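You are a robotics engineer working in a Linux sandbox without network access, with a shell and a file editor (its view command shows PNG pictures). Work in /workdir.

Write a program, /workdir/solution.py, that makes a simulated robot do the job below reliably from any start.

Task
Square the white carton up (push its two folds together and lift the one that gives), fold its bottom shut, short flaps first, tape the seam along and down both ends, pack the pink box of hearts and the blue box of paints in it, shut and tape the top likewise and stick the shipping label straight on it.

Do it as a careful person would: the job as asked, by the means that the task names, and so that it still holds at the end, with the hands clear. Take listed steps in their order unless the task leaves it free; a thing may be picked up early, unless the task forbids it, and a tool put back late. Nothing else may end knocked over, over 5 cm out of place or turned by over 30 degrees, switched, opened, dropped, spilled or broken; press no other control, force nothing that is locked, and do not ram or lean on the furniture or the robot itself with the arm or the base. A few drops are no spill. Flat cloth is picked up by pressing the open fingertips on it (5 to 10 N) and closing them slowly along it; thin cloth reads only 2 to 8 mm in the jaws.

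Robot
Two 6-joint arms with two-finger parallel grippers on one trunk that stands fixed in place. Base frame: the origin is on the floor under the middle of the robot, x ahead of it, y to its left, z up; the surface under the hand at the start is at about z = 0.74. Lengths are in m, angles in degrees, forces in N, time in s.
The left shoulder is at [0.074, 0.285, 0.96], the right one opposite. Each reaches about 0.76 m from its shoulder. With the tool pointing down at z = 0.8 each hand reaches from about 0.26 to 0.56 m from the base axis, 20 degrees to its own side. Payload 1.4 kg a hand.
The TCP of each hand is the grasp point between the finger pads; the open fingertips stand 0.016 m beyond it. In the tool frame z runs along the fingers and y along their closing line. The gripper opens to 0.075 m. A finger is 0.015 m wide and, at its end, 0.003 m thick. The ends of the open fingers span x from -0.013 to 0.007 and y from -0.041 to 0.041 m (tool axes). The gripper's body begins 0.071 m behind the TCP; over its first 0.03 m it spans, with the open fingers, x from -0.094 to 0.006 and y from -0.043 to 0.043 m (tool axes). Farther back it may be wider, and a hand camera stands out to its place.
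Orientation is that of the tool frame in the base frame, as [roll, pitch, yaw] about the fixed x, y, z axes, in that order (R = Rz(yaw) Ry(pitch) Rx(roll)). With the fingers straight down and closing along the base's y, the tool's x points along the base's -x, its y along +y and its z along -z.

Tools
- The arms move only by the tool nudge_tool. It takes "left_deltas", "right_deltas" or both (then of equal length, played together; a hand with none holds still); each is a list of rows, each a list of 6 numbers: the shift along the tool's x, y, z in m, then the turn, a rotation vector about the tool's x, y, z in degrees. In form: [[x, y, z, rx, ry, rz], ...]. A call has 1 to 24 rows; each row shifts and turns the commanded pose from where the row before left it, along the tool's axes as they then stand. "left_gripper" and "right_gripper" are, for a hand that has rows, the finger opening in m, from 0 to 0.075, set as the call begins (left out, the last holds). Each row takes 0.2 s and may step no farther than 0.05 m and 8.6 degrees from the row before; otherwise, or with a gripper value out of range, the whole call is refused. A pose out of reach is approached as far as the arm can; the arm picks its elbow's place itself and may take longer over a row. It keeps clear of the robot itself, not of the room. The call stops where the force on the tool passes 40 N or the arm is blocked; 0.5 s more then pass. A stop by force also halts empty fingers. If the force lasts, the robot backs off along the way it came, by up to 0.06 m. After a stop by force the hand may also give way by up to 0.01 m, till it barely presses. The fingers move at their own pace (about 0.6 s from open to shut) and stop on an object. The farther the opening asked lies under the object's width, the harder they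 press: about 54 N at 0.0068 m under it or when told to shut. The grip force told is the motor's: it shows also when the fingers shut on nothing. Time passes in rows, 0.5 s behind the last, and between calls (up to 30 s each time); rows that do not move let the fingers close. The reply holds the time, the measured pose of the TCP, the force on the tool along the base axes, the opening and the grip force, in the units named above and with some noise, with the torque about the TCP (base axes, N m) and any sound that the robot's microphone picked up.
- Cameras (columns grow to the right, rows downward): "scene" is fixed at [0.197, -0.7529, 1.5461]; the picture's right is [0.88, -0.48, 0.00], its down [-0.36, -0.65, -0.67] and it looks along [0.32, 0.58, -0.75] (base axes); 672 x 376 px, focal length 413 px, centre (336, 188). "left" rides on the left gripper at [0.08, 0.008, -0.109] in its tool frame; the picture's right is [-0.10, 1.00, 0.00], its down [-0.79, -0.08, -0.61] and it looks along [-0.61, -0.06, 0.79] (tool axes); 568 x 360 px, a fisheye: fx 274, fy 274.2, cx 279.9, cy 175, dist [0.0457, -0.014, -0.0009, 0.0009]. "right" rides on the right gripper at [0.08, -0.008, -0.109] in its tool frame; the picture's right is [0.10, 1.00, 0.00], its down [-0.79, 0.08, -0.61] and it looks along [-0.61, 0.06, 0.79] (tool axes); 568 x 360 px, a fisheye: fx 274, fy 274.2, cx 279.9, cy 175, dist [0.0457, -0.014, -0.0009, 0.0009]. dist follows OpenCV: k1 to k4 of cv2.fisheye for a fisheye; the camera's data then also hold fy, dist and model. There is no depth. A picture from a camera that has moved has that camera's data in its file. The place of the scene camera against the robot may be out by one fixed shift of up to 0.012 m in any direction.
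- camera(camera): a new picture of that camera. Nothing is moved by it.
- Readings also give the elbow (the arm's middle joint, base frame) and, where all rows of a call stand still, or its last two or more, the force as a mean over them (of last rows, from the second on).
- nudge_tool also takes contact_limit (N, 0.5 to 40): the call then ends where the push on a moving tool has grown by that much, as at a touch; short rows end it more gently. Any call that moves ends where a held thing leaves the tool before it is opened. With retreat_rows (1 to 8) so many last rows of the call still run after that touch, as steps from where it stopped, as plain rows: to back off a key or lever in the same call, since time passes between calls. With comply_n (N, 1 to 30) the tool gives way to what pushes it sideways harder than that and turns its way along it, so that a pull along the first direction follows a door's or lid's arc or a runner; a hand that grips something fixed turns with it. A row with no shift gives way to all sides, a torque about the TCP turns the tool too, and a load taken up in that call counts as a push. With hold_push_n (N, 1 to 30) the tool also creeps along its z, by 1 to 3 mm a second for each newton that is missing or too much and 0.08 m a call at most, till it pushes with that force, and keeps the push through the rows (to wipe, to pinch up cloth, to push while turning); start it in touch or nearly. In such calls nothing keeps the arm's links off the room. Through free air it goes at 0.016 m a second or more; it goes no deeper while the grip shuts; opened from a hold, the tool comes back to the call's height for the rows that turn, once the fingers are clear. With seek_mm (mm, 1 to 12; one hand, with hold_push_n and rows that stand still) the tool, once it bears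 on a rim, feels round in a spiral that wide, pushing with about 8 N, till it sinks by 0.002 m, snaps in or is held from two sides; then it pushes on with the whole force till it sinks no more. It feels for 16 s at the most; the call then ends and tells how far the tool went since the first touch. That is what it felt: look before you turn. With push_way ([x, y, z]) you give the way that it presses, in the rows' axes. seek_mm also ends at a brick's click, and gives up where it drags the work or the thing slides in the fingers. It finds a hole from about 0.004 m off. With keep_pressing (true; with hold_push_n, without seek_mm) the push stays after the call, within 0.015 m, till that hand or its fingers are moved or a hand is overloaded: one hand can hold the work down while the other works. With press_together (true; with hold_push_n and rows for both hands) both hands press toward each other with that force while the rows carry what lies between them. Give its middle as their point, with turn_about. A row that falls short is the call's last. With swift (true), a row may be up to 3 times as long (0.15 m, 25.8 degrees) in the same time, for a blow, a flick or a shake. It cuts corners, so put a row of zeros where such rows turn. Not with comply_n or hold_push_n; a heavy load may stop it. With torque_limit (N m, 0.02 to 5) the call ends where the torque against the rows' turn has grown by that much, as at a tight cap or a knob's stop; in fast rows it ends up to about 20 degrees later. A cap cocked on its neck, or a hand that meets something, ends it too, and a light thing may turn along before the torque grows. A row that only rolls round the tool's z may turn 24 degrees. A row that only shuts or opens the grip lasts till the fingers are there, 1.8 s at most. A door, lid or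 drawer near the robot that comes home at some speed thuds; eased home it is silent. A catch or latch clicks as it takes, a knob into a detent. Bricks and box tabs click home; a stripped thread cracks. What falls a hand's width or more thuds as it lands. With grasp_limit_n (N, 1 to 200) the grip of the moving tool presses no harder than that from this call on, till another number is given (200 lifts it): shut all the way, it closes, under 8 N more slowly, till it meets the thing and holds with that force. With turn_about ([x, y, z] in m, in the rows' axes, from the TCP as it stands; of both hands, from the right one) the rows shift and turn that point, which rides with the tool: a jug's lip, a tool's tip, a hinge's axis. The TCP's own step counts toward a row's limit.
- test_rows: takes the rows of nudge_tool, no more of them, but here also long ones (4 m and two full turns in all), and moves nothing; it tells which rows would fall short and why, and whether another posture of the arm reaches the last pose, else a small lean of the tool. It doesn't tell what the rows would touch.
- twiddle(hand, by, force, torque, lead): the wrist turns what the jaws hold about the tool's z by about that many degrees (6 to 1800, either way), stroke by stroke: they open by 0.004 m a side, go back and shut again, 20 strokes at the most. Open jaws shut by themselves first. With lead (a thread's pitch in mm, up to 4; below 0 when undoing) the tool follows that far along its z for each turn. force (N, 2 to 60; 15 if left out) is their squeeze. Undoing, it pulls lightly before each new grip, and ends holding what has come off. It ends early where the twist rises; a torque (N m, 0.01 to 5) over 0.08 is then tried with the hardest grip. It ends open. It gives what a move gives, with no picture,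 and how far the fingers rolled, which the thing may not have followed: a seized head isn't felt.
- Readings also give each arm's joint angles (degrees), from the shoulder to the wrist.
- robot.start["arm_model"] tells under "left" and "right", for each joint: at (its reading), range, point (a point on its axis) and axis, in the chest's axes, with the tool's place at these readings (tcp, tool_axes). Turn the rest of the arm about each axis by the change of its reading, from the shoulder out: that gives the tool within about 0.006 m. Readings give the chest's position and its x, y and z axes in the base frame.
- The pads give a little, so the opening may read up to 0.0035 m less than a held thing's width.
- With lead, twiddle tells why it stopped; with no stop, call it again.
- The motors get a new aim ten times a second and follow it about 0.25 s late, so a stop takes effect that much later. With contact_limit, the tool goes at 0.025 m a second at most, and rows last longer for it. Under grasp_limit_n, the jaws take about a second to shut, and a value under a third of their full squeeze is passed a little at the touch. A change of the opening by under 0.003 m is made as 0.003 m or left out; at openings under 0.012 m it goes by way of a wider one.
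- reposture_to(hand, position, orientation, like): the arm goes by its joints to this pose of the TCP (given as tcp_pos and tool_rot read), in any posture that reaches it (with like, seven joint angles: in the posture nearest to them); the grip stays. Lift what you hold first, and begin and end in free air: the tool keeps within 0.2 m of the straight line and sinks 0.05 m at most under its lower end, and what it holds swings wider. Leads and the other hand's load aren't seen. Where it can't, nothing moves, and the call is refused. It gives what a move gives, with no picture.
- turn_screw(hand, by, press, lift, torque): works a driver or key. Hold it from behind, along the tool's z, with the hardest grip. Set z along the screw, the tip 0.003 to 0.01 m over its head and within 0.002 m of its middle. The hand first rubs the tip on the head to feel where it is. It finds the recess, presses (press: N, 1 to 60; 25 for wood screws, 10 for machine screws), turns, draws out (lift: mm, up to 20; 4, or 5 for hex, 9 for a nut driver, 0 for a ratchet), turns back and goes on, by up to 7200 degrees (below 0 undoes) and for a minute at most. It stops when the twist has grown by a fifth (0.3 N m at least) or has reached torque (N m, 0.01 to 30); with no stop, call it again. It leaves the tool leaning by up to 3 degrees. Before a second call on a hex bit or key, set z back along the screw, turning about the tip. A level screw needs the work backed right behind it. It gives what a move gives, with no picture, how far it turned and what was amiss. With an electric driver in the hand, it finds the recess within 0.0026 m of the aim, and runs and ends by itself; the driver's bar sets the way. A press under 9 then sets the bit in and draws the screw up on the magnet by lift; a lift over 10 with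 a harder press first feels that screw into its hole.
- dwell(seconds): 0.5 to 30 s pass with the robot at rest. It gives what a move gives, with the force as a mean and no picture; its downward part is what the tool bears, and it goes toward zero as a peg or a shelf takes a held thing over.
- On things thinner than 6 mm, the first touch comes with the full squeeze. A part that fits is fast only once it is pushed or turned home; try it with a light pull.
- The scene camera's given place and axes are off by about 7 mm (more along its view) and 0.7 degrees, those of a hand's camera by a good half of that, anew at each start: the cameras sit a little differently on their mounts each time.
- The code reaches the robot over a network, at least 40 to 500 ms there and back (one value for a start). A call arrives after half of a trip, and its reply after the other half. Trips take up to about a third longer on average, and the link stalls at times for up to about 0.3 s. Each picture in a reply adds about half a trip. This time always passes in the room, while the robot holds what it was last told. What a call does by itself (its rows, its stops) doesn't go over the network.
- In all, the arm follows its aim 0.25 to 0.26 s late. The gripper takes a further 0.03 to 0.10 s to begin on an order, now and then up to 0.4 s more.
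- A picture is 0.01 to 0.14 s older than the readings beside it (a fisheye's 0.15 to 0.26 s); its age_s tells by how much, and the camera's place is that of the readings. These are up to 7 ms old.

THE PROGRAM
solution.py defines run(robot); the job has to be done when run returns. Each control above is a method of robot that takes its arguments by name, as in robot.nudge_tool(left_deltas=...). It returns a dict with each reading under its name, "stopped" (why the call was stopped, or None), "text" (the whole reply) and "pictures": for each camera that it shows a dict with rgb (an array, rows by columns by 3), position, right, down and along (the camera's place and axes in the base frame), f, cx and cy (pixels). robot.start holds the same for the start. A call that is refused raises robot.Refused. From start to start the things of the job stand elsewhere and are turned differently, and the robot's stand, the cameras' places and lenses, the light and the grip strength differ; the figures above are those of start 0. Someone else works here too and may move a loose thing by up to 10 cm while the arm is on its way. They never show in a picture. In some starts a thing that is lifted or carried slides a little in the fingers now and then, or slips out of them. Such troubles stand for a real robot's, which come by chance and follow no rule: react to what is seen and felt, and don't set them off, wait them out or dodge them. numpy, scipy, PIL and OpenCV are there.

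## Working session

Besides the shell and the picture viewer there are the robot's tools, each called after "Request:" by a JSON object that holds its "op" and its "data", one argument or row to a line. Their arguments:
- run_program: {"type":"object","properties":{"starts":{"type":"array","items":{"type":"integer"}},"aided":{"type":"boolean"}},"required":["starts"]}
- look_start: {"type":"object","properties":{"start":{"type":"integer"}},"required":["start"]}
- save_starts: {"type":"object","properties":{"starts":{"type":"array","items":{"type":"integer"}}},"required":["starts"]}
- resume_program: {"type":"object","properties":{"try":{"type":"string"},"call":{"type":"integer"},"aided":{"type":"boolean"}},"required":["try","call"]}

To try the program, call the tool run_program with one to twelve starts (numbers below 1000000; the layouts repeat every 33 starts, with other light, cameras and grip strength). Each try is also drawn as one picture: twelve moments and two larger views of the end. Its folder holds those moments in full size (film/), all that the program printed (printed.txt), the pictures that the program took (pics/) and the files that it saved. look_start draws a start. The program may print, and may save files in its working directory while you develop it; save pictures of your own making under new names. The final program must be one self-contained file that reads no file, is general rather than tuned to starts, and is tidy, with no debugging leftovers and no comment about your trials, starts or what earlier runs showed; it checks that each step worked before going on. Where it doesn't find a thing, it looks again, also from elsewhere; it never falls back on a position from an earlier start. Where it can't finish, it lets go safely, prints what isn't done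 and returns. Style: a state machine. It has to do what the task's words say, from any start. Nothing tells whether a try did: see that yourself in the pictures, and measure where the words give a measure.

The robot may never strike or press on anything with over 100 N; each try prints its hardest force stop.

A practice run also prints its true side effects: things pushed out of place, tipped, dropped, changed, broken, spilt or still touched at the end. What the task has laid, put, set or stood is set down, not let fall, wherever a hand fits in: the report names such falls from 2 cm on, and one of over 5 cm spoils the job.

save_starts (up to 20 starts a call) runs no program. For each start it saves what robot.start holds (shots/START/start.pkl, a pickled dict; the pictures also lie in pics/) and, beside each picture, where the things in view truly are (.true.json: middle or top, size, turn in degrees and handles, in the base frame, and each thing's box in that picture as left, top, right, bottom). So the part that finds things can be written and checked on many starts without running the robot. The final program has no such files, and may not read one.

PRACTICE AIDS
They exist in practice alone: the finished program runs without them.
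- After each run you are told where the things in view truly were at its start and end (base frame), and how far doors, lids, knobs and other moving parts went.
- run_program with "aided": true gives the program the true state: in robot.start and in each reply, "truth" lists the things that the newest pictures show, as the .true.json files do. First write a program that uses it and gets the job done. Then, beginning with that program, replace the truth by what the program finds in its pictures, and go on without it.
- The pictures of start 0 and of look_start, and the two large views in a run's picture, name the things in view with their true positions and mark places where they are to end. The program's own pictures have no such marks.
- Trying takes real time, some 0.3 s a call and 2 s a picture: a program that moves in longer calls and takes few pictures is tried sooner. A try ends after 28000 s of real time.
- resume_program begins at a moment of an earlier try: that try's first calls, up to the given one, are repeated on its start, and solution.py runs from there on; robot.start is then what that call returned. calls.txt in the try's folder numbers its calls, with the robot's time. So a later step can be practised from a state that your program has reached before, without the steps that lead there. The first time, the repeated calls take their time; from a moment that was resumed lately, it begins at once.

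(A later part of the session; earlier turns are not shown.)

```bash
cd /workdir && ls && wc -l src/* && cat src/b_arms.py
```

```text
__pycache__
a1.txt
a2.txt
body.py
build.sh
cam.py
ctl.py
dev.py
dry.py
dryrun.py
e1.py
e2.py
e3.py
ed.py
exp.py
fitbox.py
found.pkl
fr.pkl
freeba.py
geo.py
kin.py
lay.py
lg
lib.py
lp
lt
mem.txt
mkposes.py
mkposes2.py
mont.py
offl.py
ov.py
pics
plan.py
poses.pkl
pr
prog.py
reach.py
rs
runs
shots
show.py
sm
solution.py
src
start0
steps.py
t1.py
t10.py
t11.py
t12.py
t13.py
t14.py
t15.py
t16.py
t17.py
t18.py
t19.py
t2.py
t20.py
t21.py
t22.py
t23.py
t24.py
t25.py
t26.py
t27.py
t28.py
t29.py
t3.py
t30.py
t31.py
t32.py
t33.py
t34.py
t35.py
t36.py
t37.py
t38.py
t39.py
t4.py
t40.py
t41.py
t42.py
t43.py
t44.py
t45.py
t46.py
t47.py
t48.py
t49.py
t5.py
t50.py
t6.py
t7.py
t8.py
t9.py
v
x1.py
x2.py
x3.py
   250 src/a_geometry.py
   475 src/b_arms.py
   216 src/c_vision.py
   180 src/d_fitting.py
   206 src/e_things.py
    92 src/f_carton.py
   257 src/g_scene.py
   361 src/h_carrying.py
   244 src/i_opening.py
   257 src/j_closing.py
   140 src/k_label.py
   292 src/z_job.py
  2970 total


# ---------------------------------------------------------------- arms

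STIFFNESS = np.radians([80, 80, 80, 10, 10, 10])  # N m a degree
FLEX = vec(0.04, 0.04, 0.04, 0.6, 0.6, 0.6)  # degrees a N m that the motors' readings miss
FRICTION = vec(0.3, 0.7, 1.0, 0.9, 0.55, 0.58)  # degrees
TRIM_LIMIT = vec(3, 4.5, 4, 14, 12, 12)
MOST_LEAD = 0.078  # a command much farther ahead of the tool counts as a blocked arm
ASTRAY = 0.05
FORCE_STEP = 1.5  # how much a push may grow in a row
HAND_WEIGHT, HAND_CENTRE = 9.5, vec(-0.04, 0, -0.11)
ARM_GUARD = 0.01
ELBOW_ROOM = 0.035
PAPER = vec(0.96, 1, 1)  # the colour of the palest things in a balanced picture
SIGHT = vec(-0.37, 0, 0.93)  # the middle of a hand camera's free view, in the tool frame


class Slipped(Setback):
    """What a hand carried has left it, above a known point."""

    def __init__(self, name, point):
        super().__init__(f'the {name} slipped out of the hand')
        self.name, self.point = name, point


@dataclass
class Aim:
    """The tool point `at` is to be at p, with the tool turned R, pushing with `force`.

    Along the direction `soft` the place is left to what the tool touches.
    """
    p: np.ndarray
    R: np.ndarray
    at: np.ndarray = field(default_factory=TIP.copy)
    force: np.ndarray = field(default_factory=ZERO.copy)
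    soft: np.ndarray = None

    @property
    def tcp(self):
        return self.p - self.R @ self.at

    def by(self, shift):
        return replace(self, p=self.p + shift)

    def back(self, distance):
        return self.by(-distance * self.R[:, 2])

    def pushing(self, force, soft=None):
        return replace(self, force=force, soft=soft)


@dataclass
class Load:
    """What a hand carries, in the tool frame."""
    name: str
    weight: float
    centre: np.ndarray
    spheres: np.ndarray


class Arm:
    """One arm: where it truly is, and which commands bring its soft joints to an aim."""

    def __init__(self, name, start):
        self.name, self.side = name, SIDES[name]
        self.offset, self.trim, self.sense = np.zeros((3, 6))
        self.base = ZERO, np.eye(3)
        self.friction = FRICTION.copy()
        self.load = self.aim = self.way_back = None
        self.adrift = False
        self.read(start)
        self.command, self.aim = self.reading, self.here()
        picture, (p, R) = start['pictures'][name], self.reading
        self.given_mount = R.T @ (picture['position'] - p), R.T @ camera_axes(picture)
        self.mount = self.given_mount

    def read(self, reply):
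        turned = Rotation.from_euler('xyz', reply[self.name + '_tool_rot'], degrees=True)
        self.reading = np.array(reply[self.name + '_tcp_pos']), turned.as_matrix()
        self.gap, self.squeeze = reply[self.name + '_finger_gap'], reply[self.name + '_gripper_force']
        self.locate()

    def locate(self):
        self.q = self.true_angles(inverse(self.side, *self.reading)[0])
        self.p, self.R = self.pose(self.q)

    def pose(self, q):
        p, R = forward(self.side, q)
        return self.base[0] + p @ self.base[1].T, self.base[1] @ R

    def solve(self, aim):
        return inverse(self.side, (aim.tcp - self.base[0]) @ self.base[1], self.base[1].T @ aim.R)

    def true_angles(self, read):
        q = read + self.offset
        return q - FLEX * (self.hand_torque(q) + self.work_torque(q, self.aim))

    def torque(self, q, at, force):
        p, R = forward(self.side, q)
        return force @ jacobian(self.side, q, p + R @ at)[:3]

    def hand_torque(self, q):
        return self.torque(q, HAND_CENTRE, HAND_WEIGHT * Z)

    def work_torque(self, q, aim):
        carrying = self.torque(q, self.load.centre, self.load.weight * Z) if self.load else 0
        return carrying + (self.torque(q, aim.at, aim.force) if aim else 0)

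    def point(self, at=TIP):
        return self.p + self.R @ at

    def faces(self, point):
        return unit((point - self.point(self.mount[0])) @ self.R) @ SIGHT > cos(48)

    def leaning(self, p, lean, bearing=0):
        """Fingers down at p, their closing line across a bearing, leant away from the shoulder for reach."""
        return turn(np.cross(unit((p - shoulder(self.side)) * LEVEL), Z), lean) @ tool(bearing, 0)

    def eased(self, aim):
        """The aim leant away from the shoulder just as far as the arm's reach needs."""
        axis = np.cross(unit((aim.p - shoulder(self.side)) * LEVEL), Z)
        aims = [replace(aim, R=turn(axis, lean) @ aim.R) for lean in range(0, 45, 2)]
        return next((each for each in aims if self.margin(each) > 6), aims[-1])

    def here(self, at=TIP):
        return Aim(self.point(at), self.R, at)

    def posture(self, q):
        return Aim(*self.pose(q), ZERO)

    def angles(self, aim):
        """The posture for an aim. Where the joints' range ends, the place is kept rather than the turn."""
        low, high = LOWER + self.offset + vec(2, 2, 17, 2, 2, 2), UPPER + self.offset - 2
        q = self.solve(aim)[0]
        if ((low < q) & (q < high)).all():
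            return q
        q, weights = np.clip(q, low, high), vec(20, 20, 20, 1, 1, 1)
        for _ in range(5):
            p, R = self.pose(q)
            missing = np.r_[aim.p - p - R @ aim.at, np.radians(R @ turn_between(R, aim.R))]
            slopes = np.vstack([weights[:, None] * jacobian(self.side, q, p + R @ aim.at), 0.1 * np.eye(6)])
            q = q + np.degrees(lsq_linear(slopes, np.r_[weights * missing, np.zeros(6)],
                                          np.radians([low - q, high - q]), method='bvls').x)
        return q

    def margin(self, *aims):
        """How many degrees the joints stay inside their range at these aims."""
        least = []
        for aim in aims:
            q, margin = self.solve(aim)
            least.append(min(margin + 4, (q - self.offset - LOWER).min(), (UPPER + self.offset - q).min()))
        return min(least)

    def hand(self, gap=None):
        hand = hand_spheres(self.gap if gap is None else gap)
        return np.vstack([hand, self.load.spheres]) if self.load else hand

    def spheres(self, q=None, gap=None):
        return placed(arm_spheres(self.side, self.q if q is None else q, self.hand(gap)), *self.base)

    def as_read(self, q=None, gap=None):
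        """The arm's spheres where the robot itself takes them to be, as it keeps the arms apart."""
        return arm_spheres(self.side, (self.q if q is None else q) - self.offset, self.hand(gap))

    def yielded(self, aim, lead=0.0):
        if aim.soft is None:
            return aim
        ahead = (self.point(aim.at) - aim.p) @ aim.soft + lead * np.sign(aim.force @ aim.soft)
        return aim.by(aim.soft * np.clip(ahead, -0.02, 0.02))

    def between(self, a, b, share, by_joints):
        if by_joints:
            p, R = self.pose(self.angles(a) * (1 - share) + self.angles(b) * share)
            p = p + R @ b.at
        else:
            p, R = (a.tcp + a.R @ b.at) * (1 - share) + b.p * share, a.R @ turn(turn_between(a.R, b.R), share)
        return Aim(p, R, b.at, a.force * (1 - share) + b.force * share)

    def motor_angles(self, q, aim, allowance=0.0):
        """The command under which the arm bears its load and an aim's push at the true angles q."""
        work = self.work_torque(q, aim)
        lead = work / STIFFNESS + allowance
        lead *= MOST_LEAD / max(norm(forward(self.side, q + lead)[0] - forward(self.side, q)[0]), MOST_LEAD)
        q = q - self.offset + FLEX * (work + self.hand_torque(q)) + lead
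        return np.clip(q, LOWER + 1 + vec(0, 0, 15, 0, 0, 0), UPPER - 1)

    def commands(self, aims):
        """Joint commands for a way, with an allowance for sag and for friction."""
        resting, self.sense = self.q, np.zeros(6)
        commands = [inverse(self.side, *self.command)[0]]
        for aim in aims:
            q = self.angles(aim)
            if norm(turn_between(self.pose(q)[1], aim.R)) > 16:
                raise Setback(f'the {self.name} hand cannot reach {aim.p.round(2)}')
            moves = np.abs(q - resting) > 0.12
            self.sense, resting = np.where(moves, np.sign(q - resting), self.sense), np.where(moves, q, resting)
            commands.append(self.motor_angles(q, aim, self.trim + self.friction * self.sense))
        return commands


def stride(a, b, step, angle):
    """How many rows it takes from pose a to pose b."""
    return max(1, int(np.ceil(max(norm(b[0] - a[0]) / step, norm(turn_between(a[1], b[1])) / angle))))


class Rig:
    """Both arms and the cameras."""

    def __init__(self, robot):
        self.robot = robot
        self.arms = {name: Arm(name, robot.start) for name in SIDES}
        self.left, self.right = self.arms.values()
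        self.scene_pose, self.gains = None, {}
        self.obstacles = {'table': Block(vec(0.7, 0, TABLE - 0.1), vec(1.2, 3, 0.2))}
        self.heard = ''
        self.random = np.random.default_rng(0)

    def other(self, arm):
        return self.left if arm is self.right else self.right

    def call(self, control, **arguments):
        try:
            reply = getattr(self.robot, control)(**arguments)
        except self.robot.Refused as refusal:
            raise Setback(f'{control} was refused: {refusal}')
        for arm in self.arms.values():
            arm.read(reply)
        self.heard += ''.join(line for line in reply['text'].splitlines() if line.startswith('heard'))
        return reply

    def send(self, poses, jaws, **options):
        """Plays commanded poses as rows; tells why they were stopped, if they were."""
        for first in range(0, len(next(iter(poses.values()))), 24):
            arguments = {name + '_gripper': float(np.clip(gap, 0, OPEN)) for name, gap in jaws.items()}
            for name, way in poses.items():
                way = [self.arms[name].command] + way[first:first + 24]
                arguments[name + '_deltas'] = [[*map(float, R.T @ (p2 - p)), *map(float, turn_between(R, R2))]
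                                               for (p, R), (p2, R2) in zip(way, way[1:])]
            reply = self.call('nudge_tool', **arguments, **options)
            for name, way in poses.items():
                self.arms[name].command = way[first:first + 24][-1]
            if reply['stopped'] or 'hand out of reach' in reply['text']:
                for arm in map(self.arms.get, SIDES if reply['stopped'] else poses):
                    arm.command, arm.adrift = arm.reading, not reply['stopped']
                return reply['stopped'] or 'a hand fell short of its way'
        return None

    def way_points(self, legs, step, angle, by_joints):
        """Aims at even steps along the legs, equally many for each hand."""
        points = {name: [] for name in legs}
        last = {name: self.arms[name].yielded(self.arms[name].aim) for name in legs}
        for k in range(max(map(len, legs.values()))):
            goal = {name: self.arms[name].yielded(way[min(k, len(way) - 1)], 0.002) for name, way in legs.items()}
            count = max(max(stride((last[name].tcp, last[name].R), (aim.tcp, aim.R), step, angle),
                            int((norm(aim.force) - norm(last[name].force)) / FORCE_STEP)) for name, aim in goal.items())
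            for name, aim in goal.items():
                points[name] += [self.arms[name].between(last[name], aim, (i + 1) / count, by_joints)
                                 for i in range(count)]
            last = goal
        return points

    def poses(self, points, still):
        commands = {name: self.arms[name].commands(aims) for name, aims in points.items()}
        poses = {name: [] for name in points}
        for k in range(len(next(iter(points.values())))):
            count = max(stride(forward(SIDES[name], way[k]), forward(SIDES[name], way[k + 1]), 0.044, 7.8)
                        for name, way in commands.items())
            count = max(count, *(int(np.abs(way[k + 1] - way[k]).max() / 10) + 1 for way in commands.values()))
            for name, way in commands.items():
                poses[name] += zip(*forward(SIDES[name], np.linspace(way[k], way[k + 1], count + 1)[1:]))
        return {name: way + way[-1:] * still for name, way in poses.items()}

    def move(self, left=None, right=None, times=1, gain=0.7, step=0.03, angle=6, still=2, free=False,
             by_joints=False, jaws=None, retries=2):
        """Takes each hand through its aims, then trims its commands by `gain` of what is missing.

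        A free move starts untrimmed. `times` repeats the last aim.
        """
        legs = {name: way if isinstance(way, list) else [way] for name, way in zip(SIDES, (left, right)) if way}
        arms = [self.arms[name] for name in legs]
        for _ in range(times):
            points = self.way_points(legs, step, angle, by_joints)
            before = {arm.name: arm.q for arm in arms}
            for arm in arms:
                arm.trim = arm.trim * (not free)
            poses = self.poses(points, still)
            for arm in arms:
                legs[arm.name] = legs[arm.name][-1:]
                arm.aim = legs[arm.name][0]
            stopped = self.send(poses, jaws or {})
            if stopped:
                return self.after_stop(stopped, retries, gain=gain, step=step, jaws=jaws)
            if free and any(norm(arm.point(arm.aim.at) - arm.aim.p) > ASTRAY for arm in arms):
                return self.after_straying(arms, retries, by_joints=by_joints, jaws=jaws)
            for arm in arms:
                missing = arm.angles(arm.yielded(arm.aim)) - arm.q
                if not free:
                    arm.trim = np.clip(arm.trim + gain * missing, -TRIM_LIMIT, TRIM_LIMIT)
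                elif still >= 3 and not arm.load:
                    lag = np.clip(missing * arm.sense, -0.6, 0.6) * (np.abs(arm.q - before[arm.name]) > 1.5)
                    arm.friction = np.clip(arm.friction + 0.25 * lag, 0.4 * FRICTION, 1.8 * FRICTION)

    def after_stop(self, reason, retries, **options):
        """A stop drops both hands' commands. Card that springs out of empty jaws, a command that has run too far
        ahead, or the jolt of a touch that was meant, is no reason to end a move."""
        goals, harmless = {name: arm.aim for name, arm in self.arms.items()}, 'held thing' in reason
        for arm in self.arms.values():
            meant, arm.aim = arm.aim.force.any() and 'its limit' in reason, arm.here(arm.aim.at)
            if arm.load and 'held thing' in reason and f'{arm.name} hand' in reason:
                arm.load, lost = None, arm.load
                raise Slipped(lost.name, arm.point(lost.centre))
            if (meant or 'blocked' in reason) and f'{arm.name} hand' in reason:
                arm.trim, retries, harmless = 0.3 * arm.trim, retries - 1, True
        if retries > 0 and harmless:
            return self.move(**goals, **options, retries=retries - 1)
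        for arm in self.arms.values():
            arm.trim = np.zeros(6)
        raise Setback(reason)

    def after_straying(self, arms, retries, **options):
        """A hand that ends far from its aim may have another command than thought."""
        goals = {arm.name: arm.aim for arm in arms}
        for arm in arms:
            self.anchor(arm)
        if retries <= 0:
            raise Setback('a hand does not get to its aim')
        self.move(**goals, **options, free=True, retries=retries - 2)

    def grip(self, limit=200, **gaps):
        stopped = self.send({name: [self.arms[name].command] for name in gaps}, gaps, grasp_limit_n=limit)
        if stopped:
            self.after_stop(stopped, 0)

    def draw_back(self):
        """Draws both hands back from whatever they may touch; empty jaws let go first."""
        for arm in self.arms.values():
            arm.aim, arm.trim = arm.here(), np.zeros(6)
            if arm.adrift:
                self.anchor(arm)
        self.move(self.left.aim, self.right.aim, free=True, still=4,
                  jaws={name: arm.gap + 0.024 for name, arm in self.arms.items()
                        if not arm.load and (arm.gap < 0.012 or arm.squeeze > 2)})
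        for arm in self.arms.values():
            if not arm.load and self.room(arm.spheres()) < 0:
                self.step_clear(arm, [arm.aim.back(back) for back in (0.03, 0.06)])
        for arm in 3 * list(self.arms.values()):
            if self.clearance(arm, arm.q) < ELBOW_ROOM:
                self.step_clear(arm, [arm.here().back(back).by(vec(*shift, up)) for back, up, *shift in
                                      product((0, 0.03), (0.01, 0.04), (-0.015, 0, 0.015), (-0.015, 0, 0.015))])

    def step_clear(self, arm, aims):
        """Takes a hand to that one of some near aims which leaves it the most room, as far as it gets."""
        aims = [aim for aim in aims if arm.margin(aim) > 2]
        if aims:
            room = self.clearance(arm, np.array([arm.angles(aim) for aim in aims]))
            with suppress(Setback):
                self.move(**{arm.name: aims[np.argmax(room)]}, free=True)
            if arm.adrift:
                self.anchor(arm)

    def anchor(self, arm):
        """Makes the commanded pose known again after a row fell short."""
        p, R = arm.reading
        self.call('reposture_to', hand=arm.name, position=p.tolist(),
                  orientation=Rotation.from_matrix(R).as_euler('xyz', degrees=True).tolist())
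        arm.command, arm.adrift, arm.aim = (p, R), False, arm.here()

    def room(self, spheres, ignore=()):
        """How far an arm's spheres, from the forearm on, are from the robot's body and from the obstacles."""
        lower = spheres[..., 6:, :]
        blocks = ROBOT_BODY + [block for name, block in self.obstacles.items() if name not in ignore]
        return np.min([(block.distance(lower[..., :3]) - lower[..., 3]).min(-1) for block in blocks], 0)

    def clearance(self, arm, q, ignore=(), other_q=None):
        apart = sphere_gap(arm.as_read(q), self.other(arm).as_read(other_q)) - ARM_GUARD
        return np.minimum(apart, self.room(arm.spheres(q), ignore))

    def route(self, arm, goal, ignore):
        """Postures that lead round the obstacles to the goal, and how far the way cuts into them."""
        def judge(vias):
            ends = np.broadcast_to([arm.q, goal], (len(vias), 2, 6))
            corners = np.concatenate([ends[:, :1], vias, ends[:, 1:]], 1)
            way = np.linspace(corners[:, :-1], corners[:, 1:], 8, endpoint=False, axis=2).reshape(len(vias), -1, 6)
            gaps, tcp = self.clearance(arm, way, ignore), forward(arm.side, way)[0]
            wanted = np.minimum(ELBOW_ROOM, (at_ends + 0.25 * norm(tcp[:, :, None] - end_points)).min(-1) - 0.004)
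            lack = np.maximum(wanted - gaps, 0).max(1)
            length = np.abs(np.diff(corners, axis=1)).max(2).sum(1) / 400 + norm(np.diff(tcp, axis=1)).sum(1) / 2
            return lack, 100 * lack + length + bool(arm.load) * tcp[..., 2].mean(1)

        at_ends = self.clearance(arm, np.array([arm.q, goal]), ignore)
        end_points = forward(arm.side, np.array([arm.q, goal]))[0]
        best, spread = np.linspace(arm.q, goal, 4)[1:3], np.full((2, 6), 22.0)
        lack = judge(best[None])[0][0]
        if lack == 0:
            return [], 0
        for _ in range(16 if arm.load else 8):
            noise = self.random.normal(size=(60, 2, 6)) + self.random.normal(size=(60, 1, 6))
            vias = np.clip(best + 0.7 * spread * noise, LOWER + vec(90, 45, 35, 10, 15, 10), UPPER - 10)
            vias[0] = best
            lacks, costs = judge(vias)
            elite = np.argsort(costs)[:8]
            best, lack, spread = vias[elite[0]], lacks[elite[0]], 0.5 * spread + 0.5 * vias[elite].std(0)
        return [arm.posture(q) for q in best], lack

    def travel(self, left=None, right=None, jaws=None, ignore=()):
        """Takes the hands through free air, round the known things and each other."""
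        goals = {name: aim for name, aim in zip(SIDES, (left, right)) if aim}
        options = dict(free=True, by_joints=True, step=0.045, angle=8, still=3)
        for name in goals:
            if self.arms[name].adrift:
                self.anchor(self.arms[name])
        ends = {name: self.arms[name].angles(aim) for name, aim in goals.items()}
        if len(goals) == 2:
            ways = [np.linspace(arm.q, ends[name], 16) for name, arm in self.arms.items()]
            gaps = np.minimum(self.clearance(self.left, ways[0], ignore, ways[1]),
                              self.clearance(self.right, ways[1], ignore, ways[0]))
            if gaps.min() >= min(ELBOW_ROOM, gaps[0], gaps[-1]) - 0.002:
                return self.move(**goals, jaws=jaws, **options)

        def blocked(name):
            arm = self.arms[name]
            return -sphere_gap(arm.as_read(ends[name]), self.other(arm).as_read())

        for name in sorted(goals, key=blocked):
            arm = self.arms[name]
            vias, lack = self.route(arm, ends[name], ignore)
            if lack > ELBOW_ROOM:
                raise Setback(f'the {name} hand has no free way')
            self.move(**{name: vias + [goals[name]]}, jaws={name: jaws[name]} if name in (jaws or {}) else None,
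                      **options)

    def vantage(self, arm, point, views, way=None):
        """A free posture from which a hand's camera sees a point: along a way, or from another side than the views."""
        q = self.random.uniform(LOWER + vec(75, 50, 30, 12, 20, 12), UPPER - vec(100, 40, 35, 12, 20, 12), (40000, 6))
        p, R = arm.pose(q)
        sight = point - p - R @ arm.mount[0]
        ray = unit(sight)
        cost = (6 * norm(np.einsum('ni,nij->nj', ray, R) - SIGHT) + 8 * np.abs(norm(sight) - 0.34)
                + 2 * (np.abs(ray[:, 2] + 0.72) if way is None else 2 * norm(ray - way)) + np.abs(q - arm.q).max(1) / 200)
        for view in views:
            cost += 0.8 * np.exp(-4 * norm(ray - unit(point - view.position)) ** 2)
        best = np.argsort(cost)[:300]
        room = self.clearance(arm, q[best])
        return arm.posture(q[best[np.argmin(cost[best] + 100 * np.maximum(0.05 - room, 0))]])

    def look(self, camera):
        picture = self.robot.camera(camera=camera)['pictures'][camera]
        view = View(camera, picture, np.vstack([arm.spheres() for arm in self.arms.values()]))
        view.balance(self.gains.get(camera, 1))
        if camera in self.arms:
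            arm = self.arms[camera]
            R = view.axes @ arm.given_mount[1].T
            view.read = inverse(arm.side, view.position - R @ arm.given_mount[0], R)[0]
        self.place(view)
        return view

    def balance(self, views):
        """Learns each camera's colour cast from the palest parts of its pictures, and takes it out."""
        for camera in {view.camera for view in views}:
            own = [view for view in views if view.camera == camera]
            gains = PAPER / np.median([view.palest() for view in own], 0)
            self.gains[camera] = self.gains.get(camera, 1) * gains
            for view in own:
                view.balance(gains)

    def place(self, view):
        """Gives a view its calibrated pose."""
        if view.camera in self.arms:
            arm = self.arms[view.camera]
            view.q = arm.true_angles(view.read)
            p, R = arm.pose(view.q)
            view.position, view.axes = p + R @ arm.mount[0], R @ arm.mount[1]
        elif self.scene_pose:
            view.position, view.axes = self.scene_pose
```

```bash
cd /workdir && cat src/h_carrying.py
```

```text
# ---------------------------------------------------------------- carrying the boxes and the gun

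HOVER, CARRY, RAKED = 0.04, 0.045, 0.08
BOX_HOLDS = [*product(range(-20, 51, 10), [0]), *product((42, 48, 54), [0.045])]  # tilts and offsets
GUN_GRASPS = [(tilt, backward) for backward in (False, True) for tilt in range(0, 33 if backward else 49, 8)]
PARKING = vec(0.36, -0.54, 65)  # about where the gun lies handy for taping
# By the side from which a fallen gun's handle is taken: the pitch and roll at which a hand can set it down.
RIGHTING = {0: [(0, 0)], 90: [(0, -25)], 270: [(0, 25)], 180: [(-21, -100), (-6, 100)]}


@dataclass
class Grip:
    """How a thing is taken, and the load that it is in its own frame, whose origin lies at a height."""
    opening: float
    widths: np.ndarray
    squeeze: float
    height: float
    load: Load


def box_grip(name, size):
    middle = size[2] / 2 * Z
    return Grip(OPEN, size[1:], 15, TABLE, Load(name, 0.7, middle, beads(middle - 0.042 * X, middle + 0.042 * X, 0.024, 5)))


GRIPS = {name: box_grip(name, size) for name, (size, _) in BOXES.items()}
GRIPS['gun'] = Grip(0.06, vec(0.022, 0.035), 200, GUN_HEIGHT, Load('gun', 4.5, vec(0.075, 0.02, 0), np.vstack([
    beads((-0.09, 0, 0), (0.03, 0, 0), 0.017, 5), beads((0.15, -0.015, 0), GUN_ROLLER, 0.028, 2),
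    [(*GUN_ROLL + 0.03 * heading(angle), 0.03) for angle in range(0, 360, 45)]])))


def raised(aim, distance):
    """The aim moved as nearly upward as it can be without the jaws brushing what lies between them."""
    return aim.by(distance * unit(Z - aim.R[2, 1] * aim.R[:, 1]))


class Carrier:
    """Picks things up and sets them down with one hand."""

    def __init__(self, scene, hand):
        self.scene, self.rig, self.arm = scene, scene.rig, scene.rig.arms[hand]
        self.homes = {}

    def go(self, way, **options):
        self.rig.move(**{self.arm.name: way}, **options)

    def grasp_cost(self, name, grasp):
        return self.scene.aim_cost(self.arm, [grasp], GRIPS[name].opening, (name, 'sheet', 'table'))

    def pick(self, name, planner):
        """Takes a thing by the grasp that a planner gives first, once it is seen to lie under the hand."""
        def hover():
            plan = planner()
            self.hover(name, plan[0])
            return plan

        plan, place = self.scene.approach(name, hover, 0.008, [self.arm])
        found = self.scene.places[name]
        grasp = plan[0].by((found - place) * LEVEL)
        self.homes.setdefault(name, found)
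        self.arm.way_back = name, grasp, found
        self.seize(name, grasp, at_height(found, GRIPS[name].height), turn(Z, place[2]))
        return plan

    def hover(self, name, grasp):
        self.rig.travel(**{self.arm.name: raised(grasp, HOVER)}, jaws={self.arm.name: GRIPS[name].opening})

    def seize(self, name, grasp, origin, axes):
        """Lifts a thing whose own frame lies at an origin, with these axes."""
        arm, grip = self.arm, GRIPS[name]
        self.go(raised(grasp, 0.025))
        self.go(grasp, times=2)
        self.rig.grip(grip.squeeze, **{arm.name: 0})
        self.scene.forget(name)
        if np.abs(arm.gap - grip.widths).min() > 0.007:
            raise Setback(f'the {name} is not in the jaws')
        origin, axes = (origin - arm.p) @ arm.R, grasp.R.T @ axes
        arm.load = replace(grip.load, centre=origin + axes @ grip.load.centre, spheres=placed(grip.load.spheres, origin, axes))
        self.go(grasp.by(CARRY * Z), free=True)

    def let_go(self, release, opening):
        self.go(release.by(0.012 * Z), times=2)
        self.go(release.by(-0.002 * Z), gain=0)
        self.arm.load = None
        self.go(release, gain=0)
        self.rig.grip(**{self.arm.name: opening})

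    def put(self, name, release, spot):
        self.rig.travel(**{self.arm.name: release.by(CARRY * Z)})
        self.let_go(release, GRIPS[name].opening)
        self.go(raised(release, 0.06), free=True)
        self.scene.note(name, spot)
        if name == 'gun' and self.scene.fallen_gun is not None:
            self.scene.forget(name)
        else:
            self.scene.find(name, [self.arm])

    def rake(self, name, hull, middles):
        """Lays the shut fingers over the far upper edge of a thing that cannot be taken, and draws it nearer.

        The thing is given by points on its hull; the fingers pass over one of the middles.
        """
        arm, plans = self.arm, []
        for middle, swing, tilt, roll in product(middles, (-12, 0, 12), (42, 50, 58, 66), (90, -90)):
            bearing = azimuth(middle - shoulder(arm.side)) + swing
            way, crossed = heading(bearing), hull[np.abs((hull - middle) @ heading(bearing + 90)) < 0.012]
            aim = Aim(crossed[np.argmax(crossed @ (cos(tilt) * way + sin(tilt) * Z))], tool(bearing, tilt, roll), TIP - 0.02 * Z)
            cost = self.scene.aim_cost(arm, [aim, aim.by(-RAKED * way)], 0, (name, 'sheet'))
            plans.append((cost + (tilt + abs(swing)) / 20, aim, way))
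        aim, way = cheapest(plans, f'the {name} is out of reach')
        self.rig.travel(**{arm.name: aim.by(0.04 * Z)}, jaws={arm.name: 0})
        self.go(aim.by(0.016 * Z), times=2)
        self.go(aim.pushing(-2.5 * Z), gain=0)
        self.go(aim.by(-RAKED * way).pushing(-(2.5 + GRIPS[name].load.weight / 2) * (Z + way)), gain=0, step=0.01)
        self.go(arm.here().by(0.06 * Z), free=True)
        self.scene.places[name] = self.scene.places[name] - RAKED / 2 * way

    def put_down(self):
        """Sets what the hand holds down where it was taken, or where it can lie better."""
        if self.arm.load and self.arm.load.name in GRIPS:
            self.put(*self.arm.way_back)


def box_grasp(name, place, flip, tilt, offset, lean=0, skew=0, base=TABLE):
    """The jaws across a box, tilted along it and leant across it, off its middle toward the hand's camera.

    Jaws that come askew turn the box as they shut.
    """
    top = at_height(place, base + BOXES[name][0][2] - 0.004) - offset * heading(place[2] + flip)
    return Aim(top, turn(Z, place[2] + flip + skew) @ turn(X, lean) @ tool(0, tilt), ZERO)


class Boxes(Carrier):
    """Takes the boxes out of the way, and later into the carton."""
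    lower_height = BOXES[PACKING_ORDER[0]][0][2]

    def best_grasp(self, name, place, flip, tilt, offset, skews=(0,)):
        grasps = [(abs(lean) / 10 + abs(skew) / 8, box_grasp(name, place, flip, tilt, offset, lean, skew))
                  for lean, skew in product((0, -8, 8, -18, 18), skews)]
        return min(((cost + self.grasp_cost(name, grasp), grasp) for cost, grasp in grasps), key=lambda pair: pair[0])

    def keep_out(self):
        return Block(vec(self.scene.sheet_goal()[0], -0.05, TABLE), vec(0.3, 0.63, 1))

    def is_in_the_way(self, name):
        return self.keep_out().distance(posed(outline(BOXES[name][0]), self.scene.places[name])).min() < -0.012

    def lies_handy(self, name):
        return min(cost for cost, _, _ in self.upright_grasps(name)) < 4

    def intrusion(self, name, place, keep_out):
        """How far a box at this place reaches into a block, beyond the table, or too near other things."""
        points = posed(outline(BOXES[name][0]), place)
        return max(-keep_out.distance(points).min(), self.scene.front + 0.015 - points[:, 0].min(),
                   points[:, 1].max() - self.scene.left_end + 0.005, 0.025 - self.scene.room(points, [name]).min())

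    def tilted_grasps(self, name):
        """Costs and grasps, each with its tilt and offset. A far box is taken by its end."""
        return [(*self.best_grasp(name, self.scene.places[name], flip, tilt, offset, (0, -14, 14) if offset else (0,)),
                 tilt, offset) for flip, (tilt, offset) in product((0, 180), BOX_HOLDS)]

    def plan_shift(self, name):
        """Grasps that take a box from its place to a handy one out of the way."""
        keep_out = self.keep_out()

        def spot_cost(spot):
            reach = norm((spot - shoulder(1))[:2])
            return (60 * max(self.intrusion(name, spot, keep_out), 0) + 12 * max(reach - 0.42, 0.2 - reach, 0)
                    + spot[0] + spot[1] + abs(spot[2] + 60) / 300)

        spots = [vec(*spot) for spot in product(np.arange(self.scene.front + 0.04, 0.6, 0.02),
                                                np.arange(0.18, 0.44, 0.016), range(-90, 1, 18))]
        plans, spots = [], sorted(spots, key=spot_cost)[:30:3]
        for cost, grasp, tilt, offset in self.tilted_grasps(name):
            for spot, spot_flip in product(spots, (0, 180)) if np.isfinite(cost) else ():
                release_cost, release = self.best_grasp(name, spot, spot_flip, tilt, offset)
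                plans.append((cost + release_cost + abs(tilt) / 40 + 30 * offset + 2 * spot_cost(spot), grasp, release, spot))
        return cheapest(plans, f'the {name} is out of reach')

    def shift(self, name):
        place, size = self.scene.places[name], BOXES[name][0]
        self.rig.travel(right=rest('right'))
        if norm((place - shoulder(1))[:2]) < 0.55 or min(each[0] for each in self.tilted_grasps(name)) < 4.5:
            return self.put(name, *self.pick(name, partial(self.plan_shift, name))[1:])
        self.rake(name, posed(outline(size), place) * LEVEL + (TABLE + size[2]) * Z, posed(np.outer((-0.035, 0, 0.035), X), place))
        self.scene.find(name, [self.arm])

    def upright_grasps(self, name):
        """Costs and grasps, each with its tilt and offset. The lower box's lets the camera pass outside the flap."""
        tilts, offset = ((-7, -2, 4), 0.022) if name == PACKING_ORDER[0] else ((0, 6, -7), 0.01)
        for flip, tilt in product((0, 180), tilts):
            cost, grasp = self.best_grasp(name, self.scene.places[name], flip, tilt, offset)
            yield cost + abs(tilt - tilts[0]) / 10, grasp, (tilt, offset)

    def plan_packing(self, name):
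        """A grasp, and a release in the carton."""
        grasp, (tilt, offset) = cheapest(self.upright_grasps(name), f'the {name} cannot be taken upright')
        tilt, under = (min(tilt, -5), 0) if name == PACKING_ORDER[0] else (tilt, self.lower_height)
        return grasp, box_grasp(name, self.scene.carton.state[:3], 0, tilt, offset, base=TABLE + 2 * CARD + under)

    def pack(self, name):
        self.rig.travel(right=rest('right'))
        release = self.pick(name, partial(self.plan_packing, name))[1]
        width = self.arm.gap
        if name == PACKING_ORDER[0]:
            self.lower_height = max(BOXES[name][0][1:], key=lambda side: abs(side - width))
        heights = np.linspace(self.scene.carton.rim[2] + LONG_FLAP + 0.055, release.p[2] + 0.025, 5)
        way = [self.arm.eased(replace(release, p=at_height(release.p, z))) for z in heights]
        self.rig.travel(left=way[0])
        self.go(way[0])
        self.go(way[1:], step=0.015)
        self.let_go(self.arm.eased(release), width + 0.016)
        self.go(way[::-1], step=0.02, free=True)


def gun_grasp(place, tilt, backward=False):
    return Aim(at_height(place, GUN_HEIGHT), tool(place[2] + 180 * backward, tilt), ZERO)


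def carried(aim, p, R):
    """An aim in a thing's own frame, when the thing has this pose."""
    return replace(aim, p=p + R @ aim.p, R=R @ aim.R)


def clash_with_gun(held):
    """The cost of a hand's nearness to the roll, the nose and the side plate, for a grasp in the gun's frame."""
    parts = np.vstack([GRIPS['gun'].load.spheres[5:], beads((0.026, -0.03, -0.024), (0.026, 0.03, -0.024), 0.016, 5)])
    return 200 * max(0.006 - sphere_gap(placed(hand_spheres(0.05), held.p, held.R), parts), 0)


class Gun(Carrier):
    """Turns the gun so that it can be taken for taping, which is with the hand's camera over the roll."""

    def plan_move(self, spots, spot_cost):
        place, plans = self.scene.places['gun'], []
        for tilt, backward in GUN_GRASPS:
            grasp = gun_grasp(place, tilt, backward)
            cost = self.grasp_cost('gun', grasp) + abs(tilt - 8) / 40
            for spot in spots if np.isfinite(cost) else ():
                release = gun_grasp(spot, tilt, backward)
                plans.append((cost + self.grasp_cost('gun', release) + spot_cost(spot), grasp, release, spot))
        return cheapest(plans, 'the gun is out of reach')

    def parking_cost(self, spot):
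        roll, nose = posed(np.array([GUN_ROLL, GUN_ROLLER]), spot)
        astray = max(self.scene.front + 0.07 - roll[0], -0.52 - roll[1], roll[1] + 0.43, nose[1] + 0.35,
                     0.05 - self.scene.room(at_height(nose, TABLE), ['gun']), 0)
        margin = self.arm.margin(*(gun_grasp(spot, slant, True).by(up * Z) for slant in (-10, 14) for up in (0, 0.06)))
        return 100 * astray + max(16 - margin, 0) / 4 + abs(spot[2] - PARKING[2]) / 100

    def turn_round(self):
        spots = sorted((vec(*spot) for spot in product(np.arange(0.28, 0.46, 0.02), np.arange(-0.6, -0.47, 0.02),
                                                       range(40, 90, 6))), key=self.parking_cost)[:24]
        self.rig.travel(left=aside('left'))
        self.put('gun', *self.pick('gun', partial(self.plan_move, spots, self.parking_cost))[1:])

    def lies_flat(self):
        return self.scene.fallen_gun is None

    def lies_handy(self):
        return self.parking_cost(self.scene.places['gun']) < 3

    def plan_taking(self, slant):
        grasp = gun_grasp(self.scene.places['gun'], slant, True)
        return cheapest([(self.grasp_cost('gun', grasp), grasp)], 'the gun does not lie handy')

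    def take(self, slant):
        self.pick('gun', partial(self.plan_taking, slant))
        if abs(self.arm.gap - GRIPS['gun'].widths[0]) > 0.005:
            raise Setback('the gun sits askew in the jaws')

    def is_home(self):
        off = self.scene.places['gun'] - self.homes.get('gun', self.scene.places['gun'])
        return norm(off[:2]) < 0.02 and abs(wrap(off[2])) < 10

    def put_back(self):
        self.put('gun', *self.pick('gun', partial(self.plan_move, [self.homes['gun']], lambda spot: 0))[1:])


class Retrieval:
    """Brings a gun that has fallen a step nearer to lying flat at its parking place, with the hand that can."""

    def __init__(self, scene):
        self.scene, self.rig = scene, scene.rig
        self.guns = {name: Gun(scene, name) for name in SIDES}
        self.state = np.insert(scene.places['gun'], [2, 3, 3], 0) if scene.fallen_gun is None else scene.fallen_gun
        self.p, self.R = gun_pose(self.state)

    def grasps(self, gun, side):
        """Grasps on the handle from one of its sides, each with how it lies in the gun's frame once the jaws have shut."""
        for along, flip, tilt in product((-0.012, -0.032, -0.052), (0, 180), range(-60, 61, 12)):
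            held = Aim(along * X, turn(X, side) @ tool(flip, tilt), ZERO)
            leant = [(abs(lean) / 10, carried(held, self.p, self.R @ turn(X, lean))) for lean in (0, -10, 10, -20, 20)]
            leant = [(cost + abs(grasp.R[2, 1]) + gun.grasp_cost('gun', grasp), grasp) for cost, grasp in leant
                     if abs(grasp.R[2, 1]) < 0.75 and grasp.R[2, 2] < -0.4 and clash_with_gun(held) < 1]
            cost, grasp = min(leant, key=lambda pair: pair[0], default=(np.inf, None))
            if np.isfinite(cost):
                yield cost + abs(tilt) / 40 + clash_with_gun(held) - 15 * along, held, grasp

    def landings(self, arm, pitch, roll):
        """Poses on the free part of the table in which the gun just touches it, so tilted."""
        states = vec(*product(np.arange(0.24, 0.6, 0.04), np.arange(-0.6, 0.3, 0.04), [0], range(5, 360, 20), [pitch], [roll]))
        p, R = gun_pose(states)
        hull, reach = p[:, None] + GUN_HULL @ np.swapaxes(R, 1, 2), norm((p - shoulder(arm.side))[:, :2])
        middle = p + R @ GRIPS['gun'].load.centre
        free = (hull[..., 0].min(1) > self.scene.front - 0.05) & (middle[:, 0] > self.scene.front + 0.07) & \
               (hull[..., 1].min(1) > -0.72) & (self.scene.room(hull, ['gun']).min(1) > 0.03) & (reach < 0.62)
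        costs = (20 * np.maximum(0.26 - reach, 0) + 6 * norm(p[:, :2] - PARKING[:2]) + 2 * (abs(roll) > 45)
                 + np.abs(wrap(states[:, 3] - PARKING[2])) / 120 + 8 * np.maximum(self.scene.front + 0.02 - hull[..., 0].min(1), 0))
        return zip(costs[free], states[free][:, [0, 1, 3]], p[free], R[free])

    def handing_cost(self, spot):
        """How badly the right hand can take the gun from a spot where it lies flat."""
        return min(self.guns['right'].grasp_cost('gun', gun_grasp(spot, tilt, backward))
                   for tilt, backward in GUN_GRASPS[::2])

    def plan(self):
        options, plans = [], [(np.inf,)]
        for gun, (side, tilts) in product(self.guns.values(), RIGHTING.items()):
            grasps = list(self.grasps(gun, side))
            for spot_cost, *landing in (each for tilt in tilts if grasps for each in self.landings(gun.arm, *tilt)):
                options += [(spot_cost + cost, gun, held, grasp, *landing) for cost, held, grasp in grasps]
        for least, gun, held, grasp, spot, p, R in sorted(options, key=lambda option: option[0]):
            if least > plans[-1][0]:
                break
            release = carried(held, p, R)
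            cost = least + self.scene.aim_cost(gun.arm, [release], 0.04, ['gun'])
            if cost < plans[-1][0] and gun.arm is self.rig.left and R[2, 2] > 0.5:
                cost += self.handing_cost(spot)
            if cost < plans[-1][0]:
                plans.append((cost, gun, held, grasp, release, spot))
        return cheapest(plans, 'the fallen gun is out of reach')

    def rake(self):
        roll = self.p + self.R @ GUN_ROLL
        gun, other = sorted(self.guns.values(), key=lambda each: norm(roll - shoulder(each.arm.side)))
        self.rig.travel(**{other.arm.name: aside(other.arm.name)})
        gun.rake('gun', self.p + GUN_HULL @ self.R.T, [roll])
        self.scene.forget('gun')

    def carry_out(self):
        """Plans anew from what the hand sees above the gun, if it lies otherwise than thought."""
        scene = self.scene
        try:
            gun, held, grasp, *landing = self.plan()
        except OutOfReach:
            return self.rake()
        other = self.rig.other(gun.arm)
        self.rig.travel(**{other.name: aside(other.name)})
        gun.hover('gun', grasp)
        if not scene.note_fallen_gun(scene.pictures(self.p), self.state):
            self.scene.forget('gun')
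            raise Setback('the gun is not seen under the hand')
        seen = Retrieval(scene)
        if norm(seen.p - self.p) < 0.012 and norm(turn_between(seen.R, self.R)) < 12:
            grasp = grasp.by(carried(held, seen.p, seen.R).p - grasp.p)
            scene.fallen_gun, gun.arm.way_back = seen.state, ('gun', *landing)
            gun.seize('gun', grasp, seen.p, grasp.R @ held.R.T)
            gun.put_down()
```

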